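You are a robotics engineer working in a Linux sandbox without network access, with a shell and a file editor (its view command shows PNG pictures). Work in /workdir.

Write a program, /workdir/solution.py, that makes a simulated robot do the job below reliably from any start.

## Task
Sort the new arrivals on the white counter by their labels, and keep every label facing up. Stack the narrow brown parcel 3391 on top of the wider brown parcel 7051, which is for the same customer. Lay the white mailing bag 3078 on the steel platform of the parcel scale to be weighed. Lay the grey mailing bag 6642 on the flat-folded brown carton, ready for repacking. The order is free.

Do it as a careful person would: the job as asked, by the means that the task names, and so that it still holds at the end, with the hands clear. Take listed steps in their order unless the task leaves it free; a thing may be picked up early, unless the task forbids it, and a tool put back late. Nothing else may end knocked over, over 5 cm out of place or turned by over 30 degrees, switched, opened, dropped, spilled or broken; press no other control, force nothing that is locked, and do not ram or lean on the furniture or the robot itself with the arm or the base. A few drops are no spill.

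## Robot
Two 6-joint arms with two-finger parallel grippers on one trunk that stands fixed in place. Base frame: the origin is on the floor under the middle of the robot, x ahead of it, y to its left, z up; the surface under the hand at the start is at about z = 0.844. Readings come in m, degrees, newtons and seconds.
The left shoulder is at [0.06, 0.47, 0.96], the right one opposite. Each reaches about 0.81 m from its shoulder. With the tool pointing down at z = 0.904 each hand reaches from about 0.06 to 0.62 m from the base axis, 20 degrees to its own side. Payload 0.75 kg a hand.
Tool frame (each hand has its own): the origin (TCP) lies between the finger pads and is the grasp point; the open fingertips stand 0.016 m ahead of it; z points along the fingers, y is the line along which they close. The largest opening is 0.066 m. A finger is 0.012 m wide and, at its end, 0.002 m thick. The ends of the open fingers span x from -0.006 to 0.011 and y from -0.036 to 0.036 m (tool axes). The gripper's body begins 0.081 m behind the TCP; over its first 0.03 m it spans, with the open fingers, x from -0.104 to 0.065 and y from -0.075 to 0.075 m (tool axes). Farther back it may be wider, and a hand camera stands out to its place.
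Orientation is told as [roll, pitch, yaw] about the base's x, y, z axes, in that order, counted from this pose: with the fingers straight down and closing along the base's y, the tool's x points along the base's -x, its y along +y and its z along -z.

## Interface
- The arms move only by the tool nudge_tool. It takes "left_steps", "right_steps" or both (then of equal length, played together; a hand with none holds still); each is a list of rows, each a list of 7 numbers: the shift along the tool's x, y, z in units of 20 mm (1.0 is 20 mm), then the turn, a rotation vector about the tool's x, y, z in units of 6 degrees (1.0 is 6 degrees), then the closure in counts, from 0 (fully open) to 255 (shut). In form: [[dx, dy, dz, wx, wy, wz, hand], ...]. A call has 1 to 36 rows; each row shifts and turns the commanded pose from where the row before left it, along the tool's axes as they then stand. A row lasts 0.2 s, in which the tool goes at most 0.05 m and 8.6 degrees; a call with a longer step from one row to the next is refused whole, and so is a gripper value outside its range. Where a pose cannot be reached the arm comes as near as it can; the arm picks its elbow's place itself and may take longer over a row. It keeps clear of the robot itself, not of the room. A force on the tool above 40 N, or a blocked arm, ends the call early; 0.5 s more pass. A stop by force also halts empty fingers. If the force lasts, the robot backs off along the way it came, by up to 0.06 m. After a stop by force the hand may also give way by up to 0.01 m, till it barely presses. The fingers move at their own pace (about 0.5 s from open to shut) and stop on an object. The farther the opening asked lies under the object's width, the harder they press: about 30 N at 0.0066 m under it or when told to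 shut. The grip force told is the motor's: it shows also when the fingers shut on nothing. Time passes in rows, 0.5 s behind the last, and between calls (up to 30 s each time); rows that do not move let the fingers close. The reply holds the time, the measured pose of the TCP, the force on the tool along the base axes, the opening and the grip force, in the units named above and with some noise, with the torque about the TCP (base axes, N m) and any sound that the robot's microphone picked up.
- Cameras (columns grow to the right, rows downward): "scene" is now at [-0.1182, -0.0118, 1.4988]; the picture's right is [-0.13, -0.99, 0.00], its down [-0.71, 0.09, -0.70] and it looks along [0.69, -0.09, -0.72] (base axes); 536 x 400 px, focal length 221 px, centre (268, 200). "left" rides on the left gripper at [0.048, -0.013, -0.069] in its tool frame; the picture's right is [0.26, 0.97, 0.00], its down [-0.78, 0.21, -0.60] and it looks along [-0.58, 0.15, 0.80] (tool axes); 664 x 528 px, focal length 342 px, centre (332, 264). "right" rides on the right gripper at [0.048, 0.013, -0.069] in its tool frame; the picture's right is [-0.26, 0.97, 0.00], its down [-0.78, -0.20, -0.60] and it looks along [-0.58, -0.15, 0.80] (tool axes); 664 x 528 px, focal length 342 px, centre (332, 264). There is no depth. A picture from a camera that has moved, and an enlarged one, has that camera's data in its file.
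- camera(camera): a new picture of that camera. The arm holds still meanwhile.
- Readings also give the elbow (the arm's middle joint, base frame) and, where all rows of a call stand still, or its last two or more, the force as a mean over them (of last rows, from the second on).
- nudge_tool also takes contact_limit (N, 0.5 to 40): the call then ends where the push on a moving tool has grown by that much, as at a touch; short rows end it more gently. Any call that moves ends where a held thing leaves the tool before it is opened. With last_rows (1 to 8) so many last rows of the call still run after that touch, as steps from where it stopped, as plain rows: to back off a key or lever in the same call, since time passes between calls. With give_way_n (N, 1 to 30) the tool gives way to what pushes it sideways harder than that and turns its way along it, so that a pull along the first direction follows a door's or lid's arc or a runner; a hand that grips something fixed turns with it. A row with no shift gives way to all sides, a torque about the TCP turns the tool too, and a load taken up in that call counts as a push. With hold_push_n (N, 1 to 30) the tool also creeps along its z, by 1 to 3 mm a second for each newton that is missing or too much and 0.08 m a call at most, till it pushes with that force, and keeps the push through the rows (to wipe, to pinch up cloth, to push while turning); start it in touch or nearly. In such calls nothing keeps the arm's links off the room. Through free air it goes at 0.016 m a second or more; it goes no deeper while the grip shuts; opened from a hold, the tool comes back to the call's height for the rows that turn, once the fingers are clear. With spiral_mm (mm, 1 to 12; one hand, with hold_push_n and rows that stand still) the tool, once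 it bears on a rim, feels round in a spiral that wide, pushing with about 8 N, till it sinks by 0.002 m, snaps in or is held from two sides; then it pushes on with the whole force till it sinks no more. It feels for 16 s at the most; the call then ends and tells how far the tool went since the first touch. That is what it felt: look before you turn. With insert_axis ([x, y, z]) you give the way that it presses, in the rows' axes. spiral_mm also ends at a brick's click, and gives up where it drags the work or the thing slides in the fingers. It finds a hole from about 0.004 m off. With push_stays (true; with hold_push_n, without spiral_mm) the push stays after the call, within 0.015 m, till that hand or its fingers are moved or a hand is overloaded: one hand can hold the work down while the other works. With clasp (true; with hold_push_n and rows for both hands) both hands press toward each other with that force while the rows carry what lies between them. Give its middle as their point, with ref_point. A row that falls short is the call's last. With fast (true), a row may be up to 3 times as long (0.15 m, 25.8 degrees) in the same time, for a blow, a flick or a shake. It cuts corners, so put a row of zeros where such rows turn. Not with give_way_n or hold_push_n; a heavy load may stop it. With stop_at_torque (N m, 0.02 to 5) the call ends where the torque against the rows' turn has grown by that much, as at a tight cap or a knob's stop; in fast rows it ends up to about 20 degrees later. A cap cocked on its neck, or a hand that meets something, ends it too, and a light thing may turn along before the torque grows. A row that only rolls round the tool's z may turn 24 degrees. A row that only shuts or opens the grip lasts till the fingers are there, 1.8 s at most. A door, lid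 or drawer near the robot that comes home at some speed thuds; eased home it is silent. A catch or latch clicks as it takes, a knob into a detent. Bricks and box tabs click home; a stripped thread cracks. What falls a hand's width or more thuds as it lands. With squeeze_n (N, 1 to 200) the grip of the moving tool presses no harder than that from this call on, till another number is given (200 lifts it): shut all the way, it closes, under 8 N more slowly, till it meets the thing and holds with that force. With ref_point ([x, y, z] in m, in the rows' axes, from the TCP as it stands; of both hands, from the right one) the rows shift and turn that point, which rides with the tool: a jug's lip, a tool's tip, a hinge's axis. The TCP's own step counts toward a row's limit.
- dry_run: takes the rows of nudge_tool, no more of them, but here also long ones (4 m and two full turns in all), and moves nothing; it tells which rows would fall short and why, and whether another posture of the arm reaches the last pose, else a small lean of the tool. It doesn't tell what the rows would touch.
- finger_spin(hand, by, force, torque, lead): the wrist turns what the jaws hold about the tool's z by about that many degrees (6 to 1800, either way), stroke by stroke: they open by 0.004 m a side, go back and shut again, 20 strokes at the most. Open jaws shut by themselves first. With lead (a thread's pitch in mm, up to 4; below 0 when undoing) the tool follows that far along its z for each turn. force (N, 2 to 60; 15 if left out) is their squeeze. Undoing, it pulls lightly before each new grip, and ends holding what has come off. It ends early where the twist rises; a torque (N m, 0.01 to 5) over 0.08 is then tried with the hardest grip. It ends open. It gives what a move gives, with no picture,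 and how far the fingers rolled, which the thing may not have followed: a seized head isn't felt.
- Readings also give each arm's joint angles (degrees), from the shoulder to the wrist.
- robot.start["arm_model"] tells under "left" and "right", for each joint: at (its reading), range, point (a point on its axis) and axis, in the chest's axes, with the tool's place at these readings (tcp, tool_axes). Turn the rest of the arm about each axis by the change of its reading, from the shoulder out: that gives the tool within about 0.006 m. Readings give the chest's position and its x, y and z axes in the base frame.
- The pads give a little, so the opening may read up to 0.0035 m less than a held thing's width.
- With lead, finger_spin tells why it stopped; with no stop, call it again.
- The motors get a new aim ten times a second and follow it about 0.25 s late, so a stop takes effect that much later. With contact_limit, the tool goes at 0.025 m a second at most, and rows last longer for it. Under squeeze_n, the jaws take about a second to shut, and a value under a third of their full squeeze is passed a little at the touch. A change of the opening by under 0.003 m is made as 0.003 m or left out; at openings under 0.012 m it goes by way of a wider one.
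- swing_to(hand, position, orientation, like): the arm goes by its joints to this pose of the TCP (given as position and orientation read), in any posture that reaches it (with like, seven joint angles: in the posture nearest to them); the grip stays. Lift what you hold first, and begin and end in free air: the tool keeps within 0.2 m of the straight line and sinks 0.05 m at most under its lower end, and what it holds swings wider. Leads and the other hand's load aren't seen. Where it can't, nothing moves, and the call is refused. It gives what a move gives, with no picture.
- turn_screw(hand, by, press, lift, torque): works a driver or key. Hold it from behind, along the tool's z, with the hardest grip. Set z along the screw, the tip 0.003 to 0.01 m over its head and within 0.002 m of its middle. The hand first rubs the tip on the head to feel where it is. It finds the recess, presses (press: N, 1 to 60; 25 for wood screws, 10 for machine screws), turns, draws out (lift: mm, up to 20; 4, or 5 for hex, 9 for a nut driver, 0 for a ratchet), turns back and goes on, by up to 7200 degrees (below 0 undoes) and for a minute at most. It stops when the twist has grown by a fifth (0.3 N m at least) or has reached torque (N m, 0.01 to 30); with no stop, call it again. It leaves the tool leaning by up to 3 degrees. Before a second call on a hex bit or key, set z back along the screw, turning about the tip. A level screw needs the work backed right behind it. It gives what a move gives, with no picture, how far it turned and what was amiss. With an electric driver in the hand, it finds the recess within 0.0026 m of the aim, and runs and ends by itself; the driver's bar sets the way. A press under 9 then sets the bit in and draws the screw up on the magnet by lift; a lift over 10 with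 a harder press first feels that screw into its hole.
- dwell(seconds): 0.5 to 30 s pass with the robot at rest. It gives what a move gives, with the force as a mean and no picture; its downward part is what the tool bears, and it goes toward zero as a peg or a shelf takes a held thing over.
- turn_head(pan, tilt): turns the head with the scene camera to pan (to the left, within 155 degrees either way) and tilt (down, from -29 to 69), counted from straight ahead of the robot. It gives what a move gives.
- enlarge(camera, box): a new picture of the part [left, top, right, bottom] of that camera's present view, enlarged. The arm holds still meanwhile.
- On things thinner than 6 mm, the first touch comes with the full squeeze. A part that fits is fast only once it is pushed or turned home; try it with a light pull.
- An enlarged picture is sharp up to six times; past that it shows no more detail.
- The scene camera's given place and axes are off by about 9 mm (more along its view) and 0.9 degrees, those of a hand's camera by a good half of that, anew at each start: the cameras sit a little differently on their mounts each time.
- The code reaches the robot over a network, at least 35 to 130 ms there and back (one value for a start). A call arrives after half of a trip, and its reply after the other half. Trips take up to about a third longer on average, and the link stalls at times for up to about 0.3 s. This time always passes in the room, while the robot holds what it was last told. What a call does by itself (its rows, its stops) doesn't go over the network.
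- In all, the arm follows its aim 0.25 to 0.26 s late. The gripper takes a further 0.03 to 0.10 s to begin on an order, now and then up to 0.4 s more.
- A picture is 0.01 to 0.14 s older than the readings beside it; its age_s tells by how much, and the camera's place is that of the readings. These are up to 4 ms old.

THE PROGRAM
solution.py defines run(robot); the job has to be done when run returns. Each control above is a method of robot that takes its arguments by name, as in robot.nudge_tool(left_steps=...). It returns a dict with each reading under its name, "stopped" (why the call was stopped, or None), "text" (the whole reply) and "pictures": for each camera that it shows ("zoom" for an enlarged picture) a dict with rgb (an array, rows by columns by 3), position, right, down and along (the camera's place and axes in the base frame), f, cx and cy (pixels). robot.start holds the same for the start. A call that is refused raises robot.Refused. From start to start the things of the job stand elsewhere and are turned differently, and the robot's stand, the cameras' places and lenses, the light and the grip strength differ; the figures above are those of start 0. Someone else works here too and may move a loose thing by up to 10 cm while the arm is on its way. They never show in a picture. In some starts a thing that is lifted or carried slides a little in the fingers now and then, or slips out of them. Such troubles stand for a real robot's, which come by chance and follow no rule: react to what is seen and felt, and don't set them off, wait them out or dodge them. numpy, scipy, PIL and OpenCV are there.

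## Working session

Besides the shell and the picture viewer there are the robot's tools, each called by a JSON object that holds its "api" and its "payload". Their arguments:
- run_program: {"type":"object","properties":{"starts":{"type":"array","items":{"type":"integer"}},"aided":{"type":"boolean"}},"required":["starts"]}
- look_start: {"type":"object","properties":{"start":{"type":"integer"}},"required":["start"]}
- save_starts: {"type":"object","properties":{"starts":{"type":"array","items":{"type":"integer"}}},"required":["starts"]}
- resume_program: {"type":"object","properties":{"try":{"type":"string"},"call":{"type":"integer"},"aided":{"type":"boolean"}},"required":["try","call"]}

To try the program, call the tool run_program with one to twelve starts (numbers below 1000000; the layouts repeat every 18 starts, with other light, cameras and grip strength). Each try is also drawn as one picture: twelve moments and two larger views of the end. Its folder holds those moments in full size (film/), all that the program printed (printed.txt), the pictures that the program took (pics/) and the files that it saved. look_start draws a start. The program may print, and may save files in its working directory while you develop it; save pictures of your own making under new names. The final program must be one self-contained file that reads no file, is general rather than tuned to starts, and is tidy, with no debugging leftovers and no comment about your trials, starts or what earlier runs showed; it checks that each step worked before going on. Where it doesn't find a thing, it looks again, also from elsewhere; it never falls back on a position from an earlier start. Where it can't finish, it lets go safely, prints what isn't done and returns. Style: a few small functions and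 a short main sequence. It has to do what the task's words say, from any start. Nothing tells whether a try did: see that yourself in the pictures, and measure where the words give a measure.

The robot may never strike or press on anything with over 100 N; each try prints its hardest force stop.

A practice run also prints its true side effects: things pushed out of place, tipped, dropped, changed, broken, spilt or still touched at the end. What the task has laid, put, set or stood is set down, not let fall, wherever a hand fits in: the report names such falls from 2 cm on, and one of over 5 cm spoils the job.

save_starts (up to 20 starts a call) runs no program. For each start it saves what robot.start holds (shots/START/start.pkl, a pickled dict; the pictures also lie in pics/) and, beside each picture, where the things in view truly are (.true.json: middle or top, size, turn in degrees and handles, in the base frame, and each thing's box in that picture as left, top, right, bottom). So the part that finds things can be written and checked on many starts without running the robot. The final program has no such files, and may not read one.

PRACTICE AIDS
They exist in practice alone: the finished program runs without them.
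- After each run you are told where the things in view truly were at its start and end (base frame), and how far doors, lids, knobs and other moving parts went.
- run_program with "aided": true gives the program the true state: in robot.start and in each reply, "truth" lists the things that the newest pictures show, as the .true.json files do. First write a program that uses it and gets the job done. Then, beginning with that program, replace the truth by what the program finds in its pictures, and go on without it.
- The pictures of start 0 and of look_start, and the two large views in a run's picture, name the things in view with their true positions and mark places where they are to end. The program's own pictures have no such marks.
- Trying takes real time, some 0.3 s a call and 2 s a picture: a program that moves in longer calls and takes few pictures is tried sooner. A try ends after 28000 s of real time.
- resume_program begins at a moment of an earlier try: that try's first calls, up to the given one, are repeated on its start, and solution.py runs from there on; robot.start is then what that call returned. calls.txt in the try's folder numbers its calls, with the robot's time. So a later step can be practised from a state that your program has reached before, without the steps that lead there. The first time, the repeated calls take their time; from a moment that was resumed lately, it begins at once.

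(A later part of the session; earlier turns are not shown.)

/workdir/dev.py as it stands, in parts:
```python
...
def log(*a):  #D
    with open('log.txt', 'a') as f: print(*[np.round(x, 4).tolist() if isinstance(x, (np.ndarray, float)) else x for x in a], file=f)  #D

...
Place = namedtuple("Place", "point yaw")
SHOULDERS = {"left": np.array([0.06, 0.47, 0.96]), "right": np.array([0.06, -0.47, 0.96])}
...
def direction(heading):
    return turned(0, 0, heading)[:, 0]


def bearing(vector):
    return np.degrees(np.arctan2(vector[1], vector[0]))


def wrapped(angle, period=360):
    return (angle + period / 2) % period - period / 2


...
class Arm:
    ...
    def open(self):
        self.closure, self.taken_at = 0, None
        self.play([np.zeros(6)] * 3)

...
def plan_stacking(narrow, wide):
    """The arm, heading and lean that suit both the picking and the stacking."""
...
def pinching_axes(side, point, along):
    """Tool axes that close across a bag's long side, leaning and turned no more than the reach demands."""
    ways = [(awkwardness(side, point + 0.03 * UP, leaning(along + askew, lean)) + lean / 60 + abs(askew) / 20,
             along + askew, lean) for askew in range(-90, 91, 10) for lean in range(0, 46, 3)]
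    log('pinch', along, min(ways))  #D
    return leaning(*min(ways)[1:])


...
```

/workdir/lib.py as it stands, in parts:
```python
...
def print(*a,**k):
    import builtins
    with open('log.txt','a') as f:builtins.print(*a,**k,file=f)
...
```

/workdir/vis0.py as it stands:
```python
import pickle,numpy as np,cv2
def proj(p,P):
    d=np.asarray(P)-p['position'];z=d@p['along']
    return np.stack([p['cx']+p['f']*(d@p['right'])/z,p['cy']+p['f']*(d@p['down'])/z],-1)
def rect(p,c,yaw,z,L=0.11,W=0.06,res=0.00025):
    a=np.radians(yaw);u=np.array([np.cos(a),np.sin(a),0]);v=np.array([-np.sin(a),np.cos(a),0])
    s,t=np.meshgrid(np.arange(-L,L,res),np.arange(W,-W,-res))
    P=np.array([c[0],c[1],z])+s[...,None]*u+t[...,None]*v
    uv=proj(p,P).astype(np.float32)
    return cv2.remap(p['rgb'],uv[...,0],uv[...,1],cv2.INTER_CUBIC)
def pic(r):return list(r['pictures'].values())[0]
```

```bash
cd /workdir && cat > plans.py <<'EOF'
import json,glob,numpy as np,sys
import dev
from dev import *
L=[]
dev.log=lambda *a: L.append(a)
def truth(s):
    T=json.load(open(f'shots/{s}/pics/000_scene.true.json'))['things']
    d={}
    for t in T:
        if t['name']=='parcel':
            d['narrow' if t['size'][0]<0.1 else 'wide']=Place(np.array([*t['centre'][:2],t['foot_top_z'][1]]),t['yaw']+90)
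        if t['name']=='mailing bag':
            c=np.array(t['corners']); e=[c[1]-c[0],c[2]-c[1]]; e=max(e,key=np.linalg.norm)
            d['white' if t['centre'][1]>0 else 'grey']=Place(np.array([*t['centre'][:2],0.869]),bearing(e))
        if t['name']=='scale platform': d['platform']=Place(np.array(t['top']),t['yaw'])
        if t['name']=='flat-folded carton': d['carton']=Place(np.array([*t['centre'][:2],.85]),t['yaw'])
    return d
if __name__=='__main__':
  for s in range(18):
    d=truth(s)
    out=f'{s:2d} '
    for R in (0.594,0.58):
        dev.REACH=R
        if 'narrow' in d and 'wide' in d:
            side,h,lean=plan_stacking(d['narrow'],d['wide']); c=L[-1][1][0]
            out+=f"| w{d['wide'].point[:2]} {side[0]} lean {lean} c{c:.1f} "
        for b,side in (('white','left'),('grey','right')):
            if b not in d: out+=' -'; continue
            bag=d[b]; outward=bearing(bag.point-SHOULDERS[side]); inward=direction(outward+wrapped(bag.yaw-outward,180))
            pinching_axes(side,bag.point-0.05*inward,bearing(inward)); _,al,(c,hh,ll)=L[-1]
            out+=f" {b[0]} y{bag.point[1]:.2f} ask{hh-al:.0f} l{ll}"
    print(out)
EOF
python3 plans.py
```

```text
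 0 | w[ 0.557 -0.042] l lean 45 c0.4  w y0.20 ask0 l36 g y-0.33 ask-10 l12| w[ 0.557 -0.042] l lean 50 c0.5  w y0.20 ask10 l33 g y-0.33 ask-10 l30
 1 | w[0.679 0.057] l lean 50 c2.2  w y0.30 ask0 l6 g y-0.23 ask0 l42| w[0.679 0.057] l lean 50 c3.6  w y0.30 ask10 l18 g y-0.23 ask-10 l36
 2 | w[ 0.531 -0.09 ] r lean 30 c0.0  w y0.15 ask0 l45 g y-0.38 ask0 l0| w[ 0.531 -0.09 ] r lean 30 c0.0  w y0.15 ask10 l39 g y-0.38 ask-10 l33
 3 | w[0.656 0.138] l lean 40 c0.7  w y0.35 ask0 l0 g y-0.18 ask-10 l33| w[0.656 0.138] l lean 40 c0.8  w y0.35 ask10 l12 g y-0.18 ask-10 l42
 4 | w[ 0.592 -0.085] r lean 30 c0.4  w y0.15 ask0 l45 g y-0.38 ask0 l0| w[ 0.592 -0.085] r lean 35 c0.5  w y0.15 ask10 l39 g y-0.38 ask-10 l36
 5 | w[0.651 0.141] l lean 35 c0.2  w y0.35 ask20 l36 g y-0.18 ask-30 l39| w[0.651 0.141] l lean 40 c0.3  w y0.35 ask30 l33 g y-0.18 ask-30 l45
 6 | w[0.66  0.112] l lean 40 c0.3  w y0.35 ask0 l0 g y-0.18 ask-10 l30| w[0.66  0.112] l lean 45 c1.2  w y0.35 ask10 l12 g y-0.18 ask-10 l42
 7 | w[0.655 0.071] l lean 50 c0.8  w y0.30 ask0 l6 g y-0.23 ask0 l42| w[0.655 0.071] l lean 50 c0.9  w y0.30 ask10 l18 g y-0.23 ask-10 l36
 8 | w[ 0.619 -0.05 ] r lean 45 c1.2  w y0.20 ask0 l36 g y-0.33 ask-10 l12| w[ 0.619 -0.05 ] r lean 45 c1.3  w y0.20 ask10 l30 g y-0.33 ask-10 l30
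 9 | w[0.649 0.04 ] l lean 45 c2.7  w y0.25 ask0 l24 g y-0.28 ask0 l33| w[0.649 0.04 ] l lean 50 c3.9  w y0.25 ask10 l24 g y-0.28 ask-10 l30
10 | w[0.623 0.003] r lean 50 c0.6  w y0.25 ask0 l21 g y-0.28 ask0 l30| w[0.623 0.003] r lean 50 c1.9  w y0.25 ask10 l24 g y-0.28 ask-10 l27
11 | w[0.555 0.028] l lean 35 c0.4  w y0.25 ask0 l24 g y-0.28 ask0 l39| w[0.555 0.028] l lean 40 c0.5  w y0.25 ask10 l24 g y-0.28 ask-10 l30
12 | w[0.575 0.01 ] l lean 40 c0.3  w y0.25 ask0 l24 g y-0.28 ask0 l33| w[0.575 0.01 ] l lean 40 c0.5  w y0.25 ask10 l24 g y-0.28 ask-10 l30
13 | w[0.563 0.009] r lean 40 c0.5  w y0.25 ask0 l24 g y-0.28 ask0 l33| w[0.563 0.009] r lean 45 c0.7  w y0.25 ask10 l24 g y-0.28 ask-10 l30
14 | w[0.55  0.024] r lean 40 c0.5  w y0.25 ask0 l24 g y-0.28 ask0 l33| w[0.55  0.024] r lean 45 c0.6  w y0.25 ask10 l24 g y-0.28 ask-10 l30
15 | w[0.656 0.034] l lean 50 c1.1  w y0.25 ask0 l24 g y-0.28 ask0 l33| w[0.656 0.034] l lean 50 c2.5  w y0.25 ask10 l24 g y-0.28 ask-10 l30
16 | w[0.547 0.013] l lean 35 c0.4  w y0.25 ask0 l24 g y-0.28 ask0 l33| w[0.547 0.013] l lean 40 c0.5  w y0.25 ask10 l24 g y-0.28 ask-10 l30
17 | w[0.63  0.013] l lean 50 c0.9  w y0.25 ask20 l39 g y-0.28 ask-20 l45| w[0.63  0.013] l lean 50 c1.8  w y0.25 ask30 l36 g y-0.28 ask-30 l39
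```

```bash
cd /workdir && cat > ps.py <<'EOF'
import re,glob,numpy as np,ast,collections,sys
for f in sorted(glob.glob(f'runs/{sys.argv[1]}/log.txt')):
    by=collections.defaultdict(list)
    for l in open(f):
        m=re.match(r'\s+patch (\[.*?\]) (\d+) (\S+) (\S+) (\S+)',l)
        if m and float(m[3])>0.6:
            p=ast.literal_eval(m[1]); by['w' if p[1]>0 else 'g'].append((float(m[4]),float(m[5])))
    for k,v in sorted(by.items()): print(f[5:-8],k,sorted(set((round(a,2),round(b,2)) for a,b in v)))
EOF
python3 ps.py '022*'; cat t6.py
```

```text
022_start0 g [(0.66, -0.07), (0.67, -0.08), (0.68, -0.08)]
022_start0 w [(0.9, 0.02), (0.91, 0.02), (0.92, 0.02), (0.93, 0.02)]
022_start2 g [(0.62, -0.07), (0.66, -0.09), (0.66, -0.06), (0.67, -0.09), (0.69, -0.07)]
022_start2 w [(0.92, 0.01), (0.93, 0.02), (0.95, -0.01), (0.97, -0.01), (0.99, -0.01), (0.99, -0.0), (1.07, -0.02)]
022_start3 g [(0.65, -0.08), (0.66, -0.08)]
022_start3 w [(0.89, 0.01), (0.9, 0.01), (0.93, 0.02), (0.94, 0.02)]
022_start7 g [(0.65, -0.08), (0.66, -0.08), (0.72, -0.08), (0.73, -0.08), (0.76, -0.08), (0.81, -0.07), (0.84, -0.05), (0.85, -0.05), (0.86, -0.05), (0.86, -0.04), (0.87, -0.05), (0.87, -0.04), (0.88, -0.04), (0.9, -0.04), (0.91, -0.04), (0.92, -0.04), (0.99, 0.02), (1.03, 0.03), (1.03, 0.04), (1.06, 0.04)]
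022_start7 w [(0.85, 0.01), (0.94, 0.01), (0.95, 0.01), (0.95, 0.02), (0.96, 0.0), (0.96, 0.01), (0.97, 0.0), (0.97, 0.01), (0.99, 0.01), (1.0, 0.01), (1.02, 0.01)]
import pickle,sys,glob,json
import dev
from dev import *
from vis0 import pic
dev.log=lambda *a:None
for k in range(9):
    D=pickle.load(open(f'runs/008_start{k}/data.pkl','rb'))
    class R:
        i=0
        def turn_head(s,**k):pass
        def camera(s,**k):return D['scene']
        def enlarge(s,**k):s.i+=1;return D['tile%d'%((s.i-1)%6)]
    h=Head(R());th=survey(h);T=D['scene']['truth']
    n,w=sorted([o for o in T if o['name']=='parcel'],key=lambda o:o['size'][0]);c=[o for o in T if 'carton' in o['name']][0]
    g,wh=sorted([o for o in T if o['name']=='mailing bag'],key=lambda o:o['centre'][1]);p=[o for o in T if 'platform' in o['name']][0]
    tr=dict(narrow=n['centre'],wide=w['centre'],carton=c['centre'],platform=p['top'],white=wh['centre'],grey=g['centre'])
    print(k,*[f"{a} {np.round((th[a].point-tr[a])[:2]*1000)} {th[a].yaw:.0f}" if th[a] else a+' NONE' for a in tr])
for k in range(18):
    T=json.load(open(glob.glob(f'shots/{k}/pics/*scene*.true.json')[0]))
    T=T['things'] if isinstance(T,dict) else T
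    n,w=sorted([o for o in T if o['name']=='parcel'],key=lambda o:o['size'][0])
    N=Place(np.array([*n['centre'][:2],0.918]),n['yaw']+90);W=Place(np.array([*w['centre'][:2],0.938]),w['yaw']+90)
    side,hd,lean=plan_stacking(N,W);c,hp=stacking_pose(side,lean,W)
    over=grip_point(W.point+0.104*UP,hp)
    print(k,side,round(wrapped(hd)),lean,'twist',round(wrapped(hd-bearing(N.point-SHOULDERS[side]))),'pick',round(awkwardness(side,grip_point(N.point,hd)+0.05*UP,leaning(hd,lean)),2),'place',round(hp),round(wrapped(hp-W.yaw,180)),round(np.linalg.norm(wrist(side,over,leaning(hp,lean))),3))
```

```bash
cd /workdir && for s in 2 0; do echo == $s; cut -c1-200 runs/022_start$s/log.txt | grep -v 'patch' | grep -v find_box | awk '/^pinch/{p=1} /^panorama/{p=0} p' | grep -v glance | head -75; done
```

```text
== 2
pinch -90.0 (np.float64(0.6), np.float64(-90.00000000000001), 36)
  l 60.1 aim [0.6037, 0.208, 0.989] err [0.9, 3.4, 2.0] [-0.5, 0.6, 0.8] F [-27.9, 8.0, -6.9] gap 0.0661 0.0 q [14, 49, 0, 34, 35, 88, -73]  
  l 61.7 aim [0.621, 0.2034, 0.919] err [0.0, 3.1, 4.2] [-0.6, 0.3, 0.3] F [-1.5, 1.5, 3.6] gap 0.0661 0.1 q [14, 55, 0, 35, 36, 82, -78]  
  l 63.8 aim [0.621, 0.2034, 0.869] err [0.5, 1.8, 5.2] [-0.7, 0.2, 0.1] F [-7.4, 2.7, 3.6] gap 0.0661 0.0 q [14, 57, 0, 41, 37, 75, -83]  
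  l 64.5 aim [0.621, 0.2034, 0.865] err [0.7, 1.1, 7.0] [-0.7, 0.2, 0.2] F [5.8, -0.3, 6.7] gap 0.0661 0.0 q [15, 57, 0, 42, 37, 75, -83]  
  l 65.3 aim [0.621, 0.2034, 0.861] err [1.5, 1.1, 10.7] [-1.0, -0.1, 0.3] F [8.7, -1.2, 9.5] gap 0.0657 0.0 q [14, 57, 0, 42, 37, 74, -83]  
  l 66.0 aim [0.621, 0.2034, 0.857] err [3.4, 1.8, 14.8] [-1.2, -0.5, 0.6] F [5.0, 0.3, 9.6] gap 0.0657 0.1 q [14, 57, 0, 42, 37, 74, -84]  
  l 72.0 aim [0.621, 0.2034, 0.857] err [2.8, -1.8, 14.1] [-1.9, -0.7, 0.2] F [-18.6, 4.9, 6.8] gap 0.0023 3.6 q [15, 57, 0, 42, 38, 73, -84]  
  l 73.5 aim [0.621, 0.1954, 0.909] err [-2.4, 1.9, -18.1] [-0.5, 2.0, 0.2] F [-10.0, 1.9, -6.3] gap 0.0015 1.9 q [15, 57, 0, 36, 36, 79, -79]  
  l 76.9 aim [0.6151, 0.1657, 1.098] err [5.1, 3.4, -29.0] [0.2, 3.1, -0.0] F [6.6, -2.0, -5.4] gap 0.0015 1.5 q [20, 41, 0, 35, 28, 73, -78]  
  l 79.7 aim [0.4035, 0.1926, 1.073] err [6.8, 4.8, -6.6] [-0.0, 0.9, 0.2] F [14.9, -6.3, 1.6] gap 0.0015 1.4 q [24, 5, 0, 90, 35, 73, -73]  
keys [0.2593, 0.2642, 0.878] [0.2579, 0.099, 0.878]
  l 81.3 aim [0.4035, 0.1926, 1.018] err [0.1, 3.7, 3.7] [-0.5, 0.0, 0.0] F [4.9, -0.2, 6.2] gap 0.0011 1.5 q [24, 5, 0, 99, 37, 65, -78]  
  l 82.6 aim [0.4035, 0.2089, 0.988] err [-0.9, 0.7, 6.8] [-0.7, -0.4, -0.4] F [1.9, -0.8, 6.9] gap 0.0015 1.0 q [22, 5, 0, 104, 39, 61, -84]  
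  l 84.0 aim [0.4035, 0.2226, 0.953] err [0.9, -0.9, 7.5] [-1.0, -0.3, -0.3] F [1.3, -0.5, 6.2] gap 0.0015 1.7 q [20, 7, 0, 108, 42, 58, -91]  
  l 85.2 aim [0.4035, 0.2305, 0.918] err [0.6, -3.0, 11.4] [-1.5, -0.7, -0.2] F [2.1, -0.5, 11.3] gap 0.0019 2.5 q [19, 10, 0, 112, 45, 53, -97]  
  l 85.9 aim [0.4035, 0.2305, 0.914] err [1.5, -2.7, 12.4] [-1.6, -0.8, -0.2] F [0.8, -0.2, 12.4] gap 0.0019 1.8 q [19, 10, 0, 112, 46, 53, -98]  
  l 86.7 aim [0.4035, 0.2305, 0.91] err [1.4, -2.3, 13.0] [-1.6, -0.8, -0.2] F [1.7, -0.6, 11.0] gap 0.0015 1.4 q [19, 10, 0, 113, 46, 53, -99]  
  l 87.4 aim [0.4035, 0.2305, 0.906] err [2.0, -2.2, 13.3] [-1.7, -0.9, -0.0] F [2.0, 0.0, 13.6] gap 0.0019 2.0 q [19, 11, 0, 113, 47, 52, -100]  
  l 88.2 aim [0.4035, 0.2305, 0.902] err [2.8, -2.9, 16.5] [-2.0, -1.3, 0.1] F [2.0, -0.5, 17.6] gap 0.0019 1.5 q [19, 11, 0, 113, 47, 52, -100]  
  l 88.9 aim [0.4035, 0.2305, 0.898] err [3.4, -3.7, 19.9] [-2.3, -1.6, 0.1] F [-0.7, -0.2, 19.7] gap 0.0019 2.2 q [19, 11, 0, 114, 48, 51, -101]  
  l 94.9 aim [0.4035, 0.2305, 0.898] err [7.2, -2.8, 20.8] [-2.7, -2.1, 1.0] F [-2.1, 0.6, 18.9] gap 0.0372 0.1 q [19, 11, 0, 114, 49, 50, -101]  
  l 96.5 aim [0.4035, 0.2305, 1.018] err [-3.1, 1.8, -10.4] [-0.4, 1.7, -0.1] F [0.1, -2.3, -8.5] gap 0.0661 0.0 q [19, 4, 0, 103, 38, 67, -84]  
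  l 100.6 aim [0.27, 0.47, 1.12] err [-0.9, 3.3, -5.4] [-1.4, 1.0, -0.3] F [2.7, -0.1, -7.7] gap 0.0661 0.1 q [-2, -27, 0, 105, 1, 102, -2]  
  r 101.4 aim [0.27, -0.47, 1.12] err [1.6, -1.7, -3.5] [1.1, -0.1, 0.4] F [10.3, 1.1, 6.3] gap 0.0661 0.1 q [-2, -27, 0, 105, 1, 102, -2]  
pinch -47.4895 (np.float64(0.0), np.float64(-47.48952102661134), 0)
  l 109.6 aim [0.441, 0.2258, 1.033] err [-0.3, 5.3, 4.3] [-0.8, 0.2, 0.8] F [-14.3, 9.7, -7.9] gap 0.0661 0.0 q [32, 18, 0, 70, 1, 92, -15]  
  l 111.2 aim [0.441, 0.2258, 0.963] err [1.4, 1.5, 7.0] [-1.0, -0.1, 0.5] F [2.2, -1.3, 6.8] gap 0.0661 0.0 q [32, 19, 0, 81, 1, 79, -15]  
  l 113.1 aim [0.441, 0.2258, 0.913] err [0.7, 1.6, 8.4] [-1.1, -0.3, 0.6] F [2.6, -0.5, 8.0] gap 0.0661 0.0 q [32, 22, 0, 87, 1, 71, -15]  
  l 113.8 aim [0.441, 0.2258, 0.909] err [1.7, 1.0, 9.1] [-1.1, -0.3, 0.6] F [-0.8, 1.1, 7.4] gap 0.0661 0.1 q [32, 22, 0, 87, 1, 70, -15]  
  l 114.6 aim [0.441, 0.2258, 0.905] err [2.0, 0.7, 10.0] [-1.1, -0.4, 0.5] F [2.1, -1.1, 7.8] gap 0.0661 0.0 q [32, 22, 0, 88, 1, 69, -15]  
  l 115.3 aim [0.441, 0.2258, 0.901] err [1.4, 0.6, 10.0] [-1.2, -0.5, 0.5] F [3.6, -1.5, 8.5] gap 0.0661 0.0 q [32, 22, 0, 88, 1, 69, -15]  
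  l 116.1 aim [0.441, 0.2258, 0.897] err [2.0, 0.3, 12.6] [-1.4, -0.7, 0.2] F [2.1, -1.7, 12.9] gap 0.0661 0.0 q [32, 22, 0, 88, 1, 68, -16]  
  l 116.8 aim [0.441, 0.2258, 0.893] err [2.8, -0.1, 15.3] [-1.5, -0.9, 0.1] F [2.8, -1.6, 14.3] gap 0.0661 0.0 q [32, 22, 0, 89, 1, 68, -16]  
  l 117.6 aim [0.441, 0.2258, 0.889] err [3.5, -0.7, 18.8] [-1.7, -1.3, 0.1] F [2.8, -1.9, 17.1] gap 0.0661 0.1 q [32, 22, 0, 89, 1, 67, -16]  
  l 120.5 aim [0.441, 0.2258, 0.889] err [5.0, 0.8, 17.6] [-1.4, -1.6, -0.1] F [1.6, 0.9, 16.9] gap 0.0179 18.7 q [32, 22, 0, 89, 0, 67, -16]  
  l 122.2 aim [0.4432, 0.2235, 0.953] err [-2.8, 3.3, -14.9] [0.6, 1.9, 0.1] F [0.0, -0.7, -10.8] gap 0.0171 16.6 q [32, 22, 0, 83, 1, 77, -15]  
  l 124.9 aim [0.4518, 0.214, 1.098] err [3.9, 2.8, -15.9] [0.5, 2.2, 0.1] F [1.3, 0.7, -10.0] gap 0.0163 15.8 q [39, 10, 0, 77, -15, 76, -8]  
  l 126.5 aim [0.4063, 0.1782, 1.073] err [-0.2, 4.9, 3.4] [-0.6, -0.3, -0.2] F [-14.6, 12.7, -11.6] gap 0.0163 16.0 q [40, 19, 0, 62, 0, 99, -8]  
keys [0.2589, 0.264, 0.878] [0.2579, 0.0989, 0.878]
  l 128.1 aim [0.4063, 0.1782, 1.018] err [0.2, 2.2, -0.2] [-0.5, 0.4, -0.1] F [7.6, -5.4, 5.0] gap 0.0163 15.9 q [40, 18, 0, 73, 1, 89, -8]  
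  l 129.2 aim [0.4019, 0.183, 0.988] err [0.0, 1.6, -5.2] [0.2, 1.0, -0.1] F [13.7, -10.0, 2.8] gap 0.0163 16.0 q [40, 18, 0, 80, 0, 83, -8]  
  l 130.4 aim [0.3982, 0.187, 0.953] err [-1.4, 0.8, -3.5] [-0.1, 0.9, -0.0] F [11.3, -7.4, 1.6] gap 0.0163 15.4 q [40, 18, 0, 86, 1, 76, -8]  
  l 131.7 aim [0.3961, 0.1893, 0.918] err [0.3, -0.7, 7.0] [-0.9, -0.3, -0.0] F [1.4, -1.4, 5.2] gap 0.0163 14.9 q [40, 19, 0, 91, 1, 70, -8]  
  l 132.6 aim [0.3961, 0.1893, 0.914] err [0.3, -0.8, 7.1] [-0.9, -0.3, -0.2] F [2.0, -1.5, 5.2] gap 0.0163 15.3 q [40, 19, 0, 91, 1, 69, -8]  
  l 133.4 aim [0.3961, 0.1893, 0.91] err [0.0, -0.7, 7.5] [-0.9, -0.3, -0.2] F [2.5, -2.3, 6.0] gap 0.0163 15.0 q [40, 19, 0, 92, 1, 68, -8]  
  l 134.1 aim [0.3961, 0.1893, 0.906] err [0.0, -0.7, 7.6] [-1.1, -0.4, -0.2] F [0.5, -2.7, 8.3] gap 0.0163 15.4 q [40, 19, 0, 92, 1, 68, -8]  
  l 134.9 aim [0.3961, 0.1893, 0.902] err [0.5, -0.8, 9.2] [-1.2, -0.7, -0.2] F [2.8, -2.6, 7.7] gap 0.0163 15.6 q [40, 20, 0, 92, 1, 67, -8]  
  l 135.6 aim [0.3961, 0.1893, 0.898] err [0.9, -1.0, 11.5] [-1.4, -0.9, -0.2] F [1.7, -2.5, 10.3] gap 0.0163 15.0 q [40, 20, 0, 93, 0, 66, -8]  
  l 136.4 aim [0.3961, 0.1893, 0.894] err [1.8, -1.8, 14.7] [-1.5, -1.1, -0.2] F [2.3, -2.6, 13.0] gap 0.0163 15.2 q [40, 20, 0, 93, 0, 66, -8]  
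  l 138.2 aim [0.3961, 0.1893, 0.894] err [3.8, 1.0, 12.3] [-1.4, -1.0, 0.3] F [-0.5, 1.8, 9.3] gap 0.065 0.1 q [39, 20, 0, 93, 0, 66, -8]  
  l 139.7 aim [0.3961, 0.1893, 1.014] err [-0.6, 1.8, -13.0] [0.6, 1.6, -0.0] F [0.7, -0.5, -8.7] gap 0.0657 0.1 q [39, 17, 0, 79, 1, 86, -8]  
  l 142.7 aim [0.27, 0.47, 1.12] err [-0.1, 1.5, -5.4] [-1.1, 0.9, -0.1] F [4.8, -0.7, -3.9] gap 0.0657 0.1 q [-2, -26, 0, 105, 1, 102, -1]  
  r 143.4 aim [0.27, -0.47, 1.12] err [1.3, -1.9, -3.6] [1.1, -0.1, 0.3] F [6.9, 1.4, 2.0] gap 0.0661 0.0 q [-2, -27, 0, 105, 1, 102, -2]  
pinch 90.0 (np.float64(0.43552688042573495), np.float64(89.99999999999999), 9)
  r 152.9 aim [0.6091, -0.4357, 0.989] err [0.3, -0.5, -1.7] [0.8, 0.5, -0.6] F [-31.1, -0.9, -8.5] gap 0.0661 0.0 q [0, 46, 0, 33, 10, 101, -88]  
  r 154.6 aim [0.633, -0.4355, 0.919] err [0.6, 2.0, 3.5] [0.9, 0.2, -0.5] F [-4.4, -1.3, 3.4] gap 0.0661 0.1 q [0, 53, 0, 32, 10, 95, -88]  
  r 156.5 aim [0.641, -0.4355, 0.869] err [2.1, 2.8, 5.4] [0.8, -0.1, -0.3] F [7.2, 0.4, 5.5] gap 0.0661 0.0 q [0, 56, 0, 35, 10, 89, -90]  
  r 157.2 aim [0.641, -0.4355, 0.865] err [1.7, 2.8, 3.8] [0.8, -0.0, -0.2] F [9.3, 0.4, 6.6] gap 0.0661 0.0 q [0, 56, 0, 36, 10, 88, -90]  
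  r 158.0 aim [0.641, -0.4355, 0.861] err [2.3, 2.9, 6.2] [0.8, -0.2, -0.2] F [9.4, 0.4, 8.3] gap 0.0661 0.0 q [0, 56, 0, 36, 10, 87, -90]  
  r 158.8 aim [0.641, -0.4355, 0.857] err [2.6, 1.7, 9.0] [0.8, -0.4, -0.3] F [26.3, -2.3, 15.4] gap 0.0661 0.0 q [0, 56, 0, 37, 10, 87, -90]  
  r 159.5 aim [0.641, -0.4355, 0.853] err [3.8, 0.7, 13.0] [0.8, -1.0, -0.5] F [27.5, -1.3, 16.5] gap 0.0661 0.0 q [0, 56, 0, 37, 10, 86, -90]  
  r 165.5 aim [0.641, -0.4355, 0.853] err [4.2, 4.1, 11.6] [0.9, -1.4, -0.0] F [9.9, 0.2, 11.0] gap 0.0008 0.8 q [0, 56, 0, 38, 10, 85, -90]  
  r 167.1 aim [0.6355, -0.4276, 0.909] err [-2.4, 0.6, -23.8] [0.8, 2.4, -0.1] F [6.8, -1.3, -6.5] gap 0.0 0.1 q [1, 56, 0, 34, 10, 92, -89]  
  r 170.0 aim [0.641, -0.3955, 1.06] err [3.9, -0.9, -19.5] [0.8, 2.1, -0.0] F [16.6, 0.7, 1.7] gap 0.0 0.0 q [4, 33, 0, 49, 8, 75, -88]  
  r 171.7 aim [0.641, -0.3955, 1.06] err [3.8, -0.9, -19.5] [0.4, 2.0, 0.1] F [30.1, 1.9, 8.7] gap 0.0661 0.0 q [5, 33, 0, 49, 8, 74, -88]  
SETBACK the fingers missed the grey bag
  l 172.8 aim [0.27, 0.47, 1.12] err [-0.5, 3.0, -4.9] [-1.1, 0.8, 0.2] F [3.9, -1.6, -3.0] gap 0.0657 0.0 q [-2, -27, 0, 105, 1, 102, -1]  
  l 173.6 aim [0.27, 0.47, 1.12] err [-0.5, 3.0, -4.9] [-1.1, 0.8, 0.2] F [3.8, -0.6, -2.3] gap 0.0657 0.0 q [-2, -27, 0, 105, 1, 102, -1]  
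  r 174.7 aim [0.641, -0.3955, 1.06] err [3.8, -0.9, -19.5] [0.4, 2.0, 0.1] F [29.5, 1.2, 8.1] gap 0.0661 0.0 q [5, 33, 0, 49, 8, 74, -88]  
  r 175.5 aim [0.641, -0.3955, 1.07] err [2.6, -0.6, -21.2] [0.4, 2.0, 0.1] F [-5.8, -0.8, -8.9] gap 0.0661 0.0 q [5, 33, 0, 48, 8, 76, -88]  
  l 176.3 aim [0.27, 0.47, 1.12] err [-0.5, 3.0, -4.9] [-1.1, 0.8, 0.2] F [5.6, -1.6, -3.5] gap 0.0657 0.1 q [-2, -27, 0, 105, 1, 102, -1]  
  r 180.4 aim [0.27, -0.47, 1.12] err [7.8, -1.8, -2.2] [0.7, -0.2, 0.7] F [8.7, 1.1, 6.8] gap 0.0661 0.1 q [-1, -26, 0, 104, 1, 102, -2]  
pinch 90.0 (np.float64(1.15), np.float64(79.99999999999999), 39)
  r 189.7 aim [0.6425, -0.4134, 0.989] err [0.5, -1.0, -0.3] [0.6, 0.3, -0.4] F [-17.4, 3.5, -2.7] gap 0.0661 0.0 q [-7, 50, 0, 34, 40, 93, -83]  
== 0
pinch -90.0 (np.float64(0.4), np.float64(-89.99999999999999), 24)
  l 60.8 aim [0.6005, 0.2627, 0.989] err [0.4, 2.9, 1.4] [-0.6, 0.5, 0.6] F [-28.5, 6.4, -6.8] gap 0.066 0.0 q [13, 47, 0, 34, 24, 94, -74]  
  l 62.4 aim [0.6218, 0.2578, 0.919] err [-0.7, 1.2, 2.9] [-0.8, 0.5, 0.3] F [-9.6, 3.4, 1.2] gap 0.066 0.1 q [13, 54, 0, 34, 24, 87, -77]  
  l 64.2 aim [0.623, 0.2575, 0.869] err [1.5, 0.2, 5.7] [-0.8, 0.1, 0.2] F [4.5, -0.7, 5.4] gap 0.066 0.1 q [13, 55, 0, 40, 24, 80, -80]  
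  l 65.0 aim [0.623, 0.2575, 0.865] err [2.1, -0.0, 5.8] [-0.8, -0.0, 0.2] F [4.0, -0.6, 6.4] gap 0.066 0.0 q [13, 55, 0, 40, 25, 79, -80]  
  l 65.8 aim [0.623, 0.2575, 0.861] err [1.3, -0.5, 6.3] [-0.9, 0.1, 0.3] F [10.6, -1.2, 7.8] gap 0.066 0.1 q [13, 55, 0, 41, 25, 79, -81]  
  l 66.5 aim [0.623, 0.2575, 0.857] err [2.0, -0.8, 9.6] [-1.1, -0.1, 0.3] F [12.9, -0.7, 9.8] gap 0.066 0.1 q [13, 55, 0, 41, 25, 78, -81]  
  l 67.3 aim [0.623, 0.2575, 0.853] err [2.5, -1.0, 13.0] [-1.5, -0.1, 0.6] F [13.3, 0.3, 13.4] gap 0.066 0.0 q [13, 55, 0, 41, 25, 78, -81]  
  l 68.1 aim [0.623, 0.2575, 0.849] err [3.4, -1.4, 17.0] [-1.7, -0.3, 0.8] F [19.3, -1.7, 17.1] gap 0.066 0.1 q [13, 55, 0, 41, 25, 78, -81]  
  l 70.7 aim [0.623, 0.2575, 0.849] err [3.3, -4.6, 17.0] [-1.8, -1.2, 0.0] F [-1.8, 1.0, 11.9] gap 0.0037 29.9 q [13, 55, 0, 42, 26, 77, -82]  
  l 72.4 aim [0.6223, 0.2497, 0.909] err [0.3, 0.5, -0.3] [-0.9, 0.5, 0.1] F [-28.6, 8.5, -3.5] gap 0.0033 29.5 q [14, 55, 0, 34, 24, 86, -77]  
  l 75.6 aim [0.6188, 0.219, 1.098] err [4.4, 2.0, -27.7] [0.2, 3.2, -0.0] F [4.3, -0.3, -5.9] gap 0.0032 29.7 q [19, 39, 0, 34, 16, 79, -75]  
  l 78.3 aim [0.4042, 0.2516, 1.073] err [5.7, 1.6, -7.3] [0.1, 0.6, 0.3] F [15.7, -5.2, 2.5] gap 0.003 29.8 q [21, 3, 0, 88, 23, 81, -71]  
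keys [0.2618, 0.3309, 0.878] [0.2568, 0.1632, 0.878]
  l 80.0 aim [0.4042, 0.2516, 1.018] err [1.3, 2.8, -0.1] [-0.2, 0.3, 0.4] F [9.0, -1.7, 2.9] gap 0.0029 29.5 q [21, 3, 0, 98, 24, 72, -74]  
  l 81.1 aim [0.4042, 0.2679, 0.988] err [-0.2, -1.4, 4.5] [-0.6, -0.1, -0.4] F [4.4, -1.3, 4.6] gap 0.0029 30.2 q [19, 3, 0, 103, 25, 68, -80]  
  l 82.5 aim [0.4042, 0.2816, 0.953] err [-0.3, -1.5, 6.8] [-0.8, -0.5, -0.4] F [1.6, -0.6, 5.7] gap 0.0027 29.9 q [17, 4, 0, 108, 27, 62, -85]  
  l 83.7 aim [0.4042, 0.2894, 0.918] err [0.6, -2.6, 8.3] [-1.0, -0.6, -0.3] F [1.6, -0.6, 6.9] gap 0.0029 30.4 q [16, 7, 0, 112, 29, 57, -89]  
  l 84.4 aim [0.4042, 0.2894, 0.914] err [1.2, -2.5, 8.0] [-1.0, -0.6, -0.2] F [1.2, -0.8, 7.5] gap 0.0029 30.4 q [16, 7, 0, 112, 29, 56, -90]  
  l 85.2 aim [0.4042, 0.2894, 0.91] err [1.3, -2.7, 8.9] [-1.1, -0.8, -0.2] F [2.4, -0.1, 8.2] gap 0.0027 30.2 q [16, 7, 0, 113, 29, 56, -90]  
  l 86.0 aim [0.4042, 0.2894, 0.906] err [1.7, -3.0, 10.5] [-1.2, -0.9, -0.3] F [2.5, 0.2, 10.0] gap 0.0027 30.1 q [16, 8, 0, 113, 30, 55, -91]  
  l 86.7 aim [0.4042, 0.2894, 0.902] err [2.4, -3.7, 12.3] [-1.4, -1.1, -0.2] F [1.3, -0.4, 12.1] gap 0.0025 29.6 q [16, 8, 0, 113, 30, 55, -91]  
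  l 87.5 aim [0.4042, 0.2894, 0.898] err [3.7, -3.8, 15.4] [-1.6, -1.4, 0.1] F [2.0, 0.6, 15.9] gap 0.0029 30.2 q [16, 8, 0, 113, 30, 54, -91]  
  l 88.2 aim [0.4042, 0.2894, 0.894] err [4.7, -4.4, 18.1] [-1.8, -2.0, 0.2] F [1.4, 2.0, 20.7] gap 0.0027 30.4 q [16, 8, 0, 114, 31, 53, -92]  
  l 89.8 aim [0.4042, 0.2894, 0.894] err [6.5, -5.1, 17.5] [-2.3, -1.9, 1.3] F [5.5, -0.8, 16.4] gap 0.0645 0.0 q [16, 8, 0, 114, 31, 53, -91]  
  l 91.4 aim [0.4042, 0.2894, 1.014] err [-1.9, -0.0, -9.8] [-0.4, 1.4, -0.3] F [0.0, -1.3, -7.4] gap 0.066 0.0 q [16, 2, 0, 102, 25, 72, -81]  
  l 95.3 aim [0.27, 0.47, 1.12] err [1.0, -0.5, -6.5] [-1.4, 0.9, -0.3] F [1.5, -0.6, -6.8] gap 0.066 0.1 q [-1, -26, 0, 105, 1, 102, -1]  
  r 96.1 aim [0.27, -0.47, 1.12] err [2.8, 0.0, -1.5] [0.7, 0.2, -0.0] F [7.9, 1.4, 3.7] gap 0.066 0.0 q [-1, -26, 0, 104, 1, 102, -1]  
pinch 91.2189 (np.float64(0.31913595765621333), np.float64(91.2188594341278), 18)
  r 105.4 aim [0.6102, -0.3823, 0.989] err [0.0, -1.3, -1.2] [0.1, 0.6, -0.4] F [-34.0, -2.2, -10.5] gap 0.066 0.1 q [2, 46, 0, 33, 18, 100, -85]  
  r 107.3 aim [0.633, -0.3813, 0.919] err [-0.8, 0.5, 1.4] [0.4, 0.5, -0.3] F [-23.5, -1.6, -1.2] gap 0.066 0.1 q [3, 53, 0, 33, 18, 93, -87]  
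  r 109.2 aim [0.6379, -0.381, 0.869] err [1.1, 0.6, 4.4] [0.4, 0.0, -0.1] F [8.7, -0.2, 5.8] gap 0.066 0.1 q [3, 56, 0, 38, 18, 86, -90]  
  r 110.0 aim [0.6379, -0.381, 0.865] err [1.5, 0.9, 4.8] [0.4, -0.1, -0.2] F [7.4, -0.9, 6.5] gap 0.066 0.1 q [3, 56, 0, 38, 18, 86, -90]  
  r 110.8 aim [0.6379, -0.381, 0.861] err [1.5, 0.8, 5.2] [0.4, -0.1, -0.2] F [9.0, 0.1, 6.1] gap 0.066 0.0 q [3, 56, 0, 38, 18, 85, -90]  
  r 111.5 aim [0.6379, -0.381, 0.857] err [2.4, 1.0, 7.0] [0.4, -0.4, -0.0] F [14.8, 0.6, 10.6] gap 0.066 0.1 q [3, 56, 0, 39, 18, 85, -90]  
  r 112.3 aim [0.6379, -0.381, 0.853] err [3.6, 1.7, 10.5] [0.6, -0.7, 0.0] F [28.6, -0.6, 15.8] gap 0.066 0.0 q [3, 56, 0, 39, 19, 84, -90]  
  r 113.0 aim [0.6379, -0.381, 0.849] err [4.1, 2.1, 14.4] [1.0, -1.1, -0.3] F [25.5, 0.2, 17.5] gap 0.066 0.2 q [3, 56, 0, 40, 19, 83, -91]  
  r 116.2 aim [0.6379, -0.381, 0.849] err [4.1, 2.2, 14.8] [0.9, -1.3, -0.1] F [-20.7, -0.6, 9.9] gap 0.0042 29.9 q [3, 56, 0, 40, 19, 83, -91]  
  r 118.0 aim [0.6351, -0.3732, 0.909] err [-1.1, -0.7, -11.8] [0.5, 1.5, -0.0] F [-24.9, -2.0, -6.9] gap 0.0043 29.5 q [3, 56, 0, 33, 18, 92, -87]  
  r 120.7 aim [0.637, -0.3411, 1.06] err [2.9, -1.3, -23.9] [0.2, 3.1, -0.1] F [10.1, 0.2, -1.9] gap 0.004 30.2 q [7, 34, 0, 49, 16, 74, -88]  
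  r 124.1 aim [0.3719, -0.3733, 1.035] err [3.9, 0.3, -4.2] [0.3, 0.5, 0.3] F [13.6, 2.8, 2.2] gap 0.004 29.9 q [6, -7, 0, 105, 18, 81, -88]  
  r 126.3 aim [0.3719, -0.3733, 0.98] err [-0.4, -0.1, 5.5] [0.4, -0.4, 0.3] F [2.4, 1.5, 6.1] gap 0.004 29.9 q [6, -6, 0, 114, 19, 72, -91]  
  r 127.5 aim [0.3722, -0.3896, 0.95] err [0.7, 0.9, 5.4] [0.5, -0.5, 0.3] F [2.1, 1.1, 6.9] gap 0.0037 30.1 q [3, -4, 0, 117, 20, 67, -96]  
  r 128.8 aim [0.3725, -0.4033, 0.915] err [1.2, 1.4, 5.7] [0.5, -0.5, 0.4] F [3.5, -0.3, 7.4] gap 0.0037 30.5 q [1, -1, 0, 121, 21, 61, -101]  
  r 130.1 aim [0.3727, -0.4111, 0.88] err [1.3, 1.6, 4.6] [0.6, -0.5, 0.4] F [4.8, 0.5, 6.5] gap 0.0037 30.7 q [-1, 3, 0, 124, 23, 55, -106]  
  r 130.8 aim [0.3727, -0.4111, 0.876] err [1.4, 1.4, 4.8] [0.6, -0.5, 0.3] F [3.0, 0.7, 7.4] gap 0.0037 29.5 q [-1, 4, 0, 125, 23, 54, -106]  
  r 131.6 aim [0.3727, -0.4111, 0.872] err [1.7, 1.4, 5.3] [0.6, -0.5, 0.2] F [4.0, 0.8, 7.1] gap 0.0032 29.8 q [-1, 4, 0, 125, 23, 54, -106]  
  r 132.3 aim [0.3727, -0.4111, 0.868] err [2.6, 1.8, 5.5] [0.6, -0.6, 0.1] F [3.6, 0.4, 7.7] gap 0.0033 29.5 q [-1, 5, 0, 125, 24, 53, -107]  
  r 133.1 aim [0.3727, -0.4111, 0.864] err [2.8, 1.9, 6.7] [0.7, -0.7, 0.0] F [2.8, 0.5, 12.3] gap 0.0034 30.1 q [-1, 5, 0, 125, 24, 52, -107]  
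  r 133.9 aim [0.3727, -0.4111, 0.86] err [4.4, 2.2, 10.1] [0.8, -1.1, 0.0] F [2.6, -0.6, 17.4] gap 0.0034 30.3 q [-1, 5, 0, 125, 24, 52, -108]  
  r 134.6 aim [0.3727, -0.4111, 0.856] err [5.4, 2.5, 13.5] [0.9, -1.5, -0.2] F [0.5, -1.6, 25.4] gap 0.0036 30.0 q [-1, 5, 0, 125, 25, 51, -108]  
  r 137.1 aim [0.3727, -0.4111, 0.856] err [6.1, 3.4, 15.0] [1.3, -1.6, -0.8] F [0.3, 1.0, 2.2] gap 0.0658 0.1 q [-1, 5, 0, 125, 25, 51, -108]  
  r 138.6 aim [0.3727, -0.4111, 0.976] err [-2.4, 1.5, -9.4] [0.8, 1.5, 0.4] F [-1.0, 1.1, -10.8] gap 0.066 0.0 q [-1, -4, 0, 115, 20, 72, -99]  
  l 139.4 aim [0.27, 0.47, 1.12] err [0.6, 0.1, -6.3] [-1.4, 0.9, -0.1] F [2.1, -0.8, -6.7] gap 0.066 0.1 q [-1, -26, 0, 105, 1, 102, -1]  
  r 143.3 aim [0.27, -0.47, 1.12] err [1.0, -0.1, -6.3] [0.8, 1.0, 0.5] F [-0.2, 0.3, -10.3] gap 0.066 0.1 q [-1, -26, 0, 105, 1, 102, -1]  
```

```bash
cd /workdir && grep -n "squeeze\|grip(" p9.py p1[0-3].py px.py dev_old.py | head -20; for f in runs/01[7-9]_*/log.txt runs/02[01]_*/log.txt; do echo -n "$f: "; grep -o 'gap [0-9.]* [0-9.]*' $f | awk '{s=($2<0.03)?1:0; if(s&&!p){printf " | "; n=0} if(s&&(n==0||n==1||n==3)){printf "%s/%s ",$2,$3} n++; p=s}'; echo; done
```

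```text
p9.py:9:    arm.grip(255,sq)
p9.py:16:    arm.grip(cnt(0.04))
p9.py:27:    arm.grip(255,sq)
p9.py:34:    arm.grip(cnt(0.04))
p9.py:46:        log('RES',w);arm.grip(0);arm.move(arm.aim+0.1*UP);arm.park()
p10.py:10:    arm.grip(255,sq)
p10.py:20:    arm.grip(cnt(0.03))
p10.py:34:        log('RES',w);arm.grip(0);arm.move(arm.aim+0.1*UP);arm.park()
p11.py:13:    arm.grip(255)
p11.py:18:    arm.grip(0)
p11.py:22:            press(arm,g+off,leaning(-90*s,0),255);arm.grip(0);arm.move(arm.aim+0.08*UP)
p11.py:25:            press(arm,g+[0.02,0,0],leaning(0,0),255);arm.grip(0);arm.move(arm.aim+0.08*UP)
p11.py:41:        log('RES',w);arm.grip(0);arm.move(arm.aim+0.1*UP);arm.park()
p12.py:10:    arm.grip(255)
p12.py:18:    arm.grip(0)
p12.py:31:        log('RES',w);arm.grip(0);arm.move(arm.aim+0.1*UP);arm.park()
p13.py:10:    arm.grip(255)
p13.py:18:    arm.grip(0)
p13.py:31:        log('RES',w);arm.grip(0);arm.move(arm.aim+0.1*UP);arm.park()
dev_old.py:355:    def grip(self, closure, squeeze=200):
runs/017_start1/log.txt:  | 0.0104/33.5 0.0104/33.5 0.0084/32.8  | 0.0116/33.4 0.0113/32.6 0.0107/33.4 
runs/017_start12/log.txt:  | 0.0177/10.8 0.0114/10.8 0.0109/11.7  | 0.0177/10.9 0.0143/10.3 0.0/17.9 
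runs/017_start7/log.txt:  | 0.0146/33.3 0.0092/32.9 0.0078/32.8  | 0.0117/33.1 0.0104/33.1 0.0006/32.9 
runs/017_start9/log.txt:  | 0.0007/27.1 0.0/26.8 0.0/26.5  | 0.0014/26.8 0.0014/27.2 0.0014/27.2 
runs/018_start1/log.txt:  | 0.0/32.7 0.0/32.7 0.0/32.8  | 0.0011/32.8 0.0013/32.8 0.0011/33.3 
runs/018_start10/log.txt:  | 0.0/31.7 0.0/32.4 0.0/31.7  | 0.0007/33.0 0.0006/32.8 0.0007/33.3 
runs/018_start12/log.txt:  | 0.0003/22.6 0.0003/23.0 0.0003/23.0  | 0.0016/22.7 0.0013/23.3 0.0/22.0 
runs/018_start13/log.txt:  | 0.0/3.0 0.0/3.1 0.0/3.3  | 0.0014/14.4 0.0013/14.2 0.0014/14.3 
runs/018_start7/log.txt:  | 0.0/25.6 0.0/26.1 0.0/25.6  | 0.0016/31.5 0.001/29.3 
runs/018_start9/log.txt:  | 0.002/6.7 0.002/7.3 0.0024/7.9  | 0.0027/27.0 0.0024/27.1 0.0017/26.5 
runs/019_start1/log.txt:  | 0.0033/33.7 0.0033/33.3 0.0033/33.4  | 0.0018/5.0 0.0015/3.2 0.0016/3.8  | 0.0/25.4 0.0/25.5 0.0/25.7 
runs/019_start10/log.txt:  | 0.0172/30.6 0.0162/27.6 0.0154/25.0  | 0.021/30.3 0.0098/32.1 0.0097/31.8 
runs/019_start12/log.txt:  | 0.0065/10.0 0.0039/23.2 0.0039/22.8  | 0.0081/12.4 0.0013/22.9 0.001/23.1 
runs/019_start13/log.txt:  | 0.003/33.0 0.0027/33.6 0.0024/33.8  | 0.0/24.1 0.0/24.8 0.0/24.1  | 0.0/25.1 0.0/25.0 0.0/24.7  | 0.0034/33.5 0.0034/32.6 0.001/32.8  | 0.0/25.9 0.0/26.0 0.0/25.9  | 0.0/25.6 0.0/25.6 0.0/25.9 
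runs/019_start7/log.txt:  | 0.0041/10.8 0.0039/9.3 0.0036/9.5  | 0.0/25.0 0.0/26.0 0.0/24.6  | 0.0/25.7 0.0/25.4 0.0/25.0  | 0.0001/33.0 0.0002/32.8 0.0/33.1  | 0.0/25.7 0.0/25.4 0.0/25.9  | 0.0/26.2 0.0/26.0 0.0/25.1 
runs/019_start9/log.txt:  | 0.0034/26.6 0.0031/26.7 0.0031/26.8  | 0.0048/16.4 0.0037/27.2 0.0034/26.7 
runs/020_start1/log.txt:  | 0.0035/33.5 0.004/32.8 0.0029/32.3  | 0.0027/32.6 0.0027/32.8 0.0027/33.3 
runs/020_start10/log.txt:  | 0.0017/33.6 0.0012/33.2 0.0008/33.2  | 0.0017/6.7 0.0017/7.1 0.0014/6.6 
runs/020_start12/log.txt:  | 0.0031/22.5 0.0034/22.6 0.0039/23.1  | 0.007/9.1 0.0065/7.9 0.0034/23.0 
runs/020_start13/log.txt:  | 0.0034/10.2 0.0014/4.2  | 0.003/32.5 0.0034/33.4 0.0034/32.8 
runs/020_start7/log.txt:  | 0.0034/33.2 0.0031/33.0 0.0033/33.2  | 0.0037/32.9 0.0033/33.1 0.0035/33.3 
runs/020_start9/log.txt:  | 0.0037/26.6 0.0034/26.6 0.0007/26.3  | 0.0034/26.8 0.0034/26.4 0.0031/27.7 
runs/021_start1/log.txt:  | 0.0025/32.8 0.0021/32.9 0.0019/32.7  | 0.0029/33.7 0.0031/32.6 0.0033/33.1 
runs/021_start10/log.txt:  | 0.0028/33.3 0.002/31.5 0.0001/33.4  | 0.004/11.2 0.0038/9.6 0.0041/10.7 
runs/021_start12/log.txt:  | 0.0036/23.1 0.0034/23.2 0.0031/22.8  | 0.0065/7.8 0.0034/23.2 0.0036/23.1 
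runs/021_start13/log.txt:  | 0.004/32.6 0.0035/33.6 0.0032/33.8  | 0.003/32.7 0.0026/32.7 0.0024/32.9 
runs/021_start7/log.txt:  | 0.0037/33.0 0.0032/32.8 0.0029/32.6  | 0.0037/11.8 0.0034/11.1 0.003/8.1 
runs/021_start9/log.txt:  | 0.0068/11.9 0.0065/11.2 0.0061/10.5  | 0.0014/27.2 0.0014/27.2 0.0014/27.1 
```

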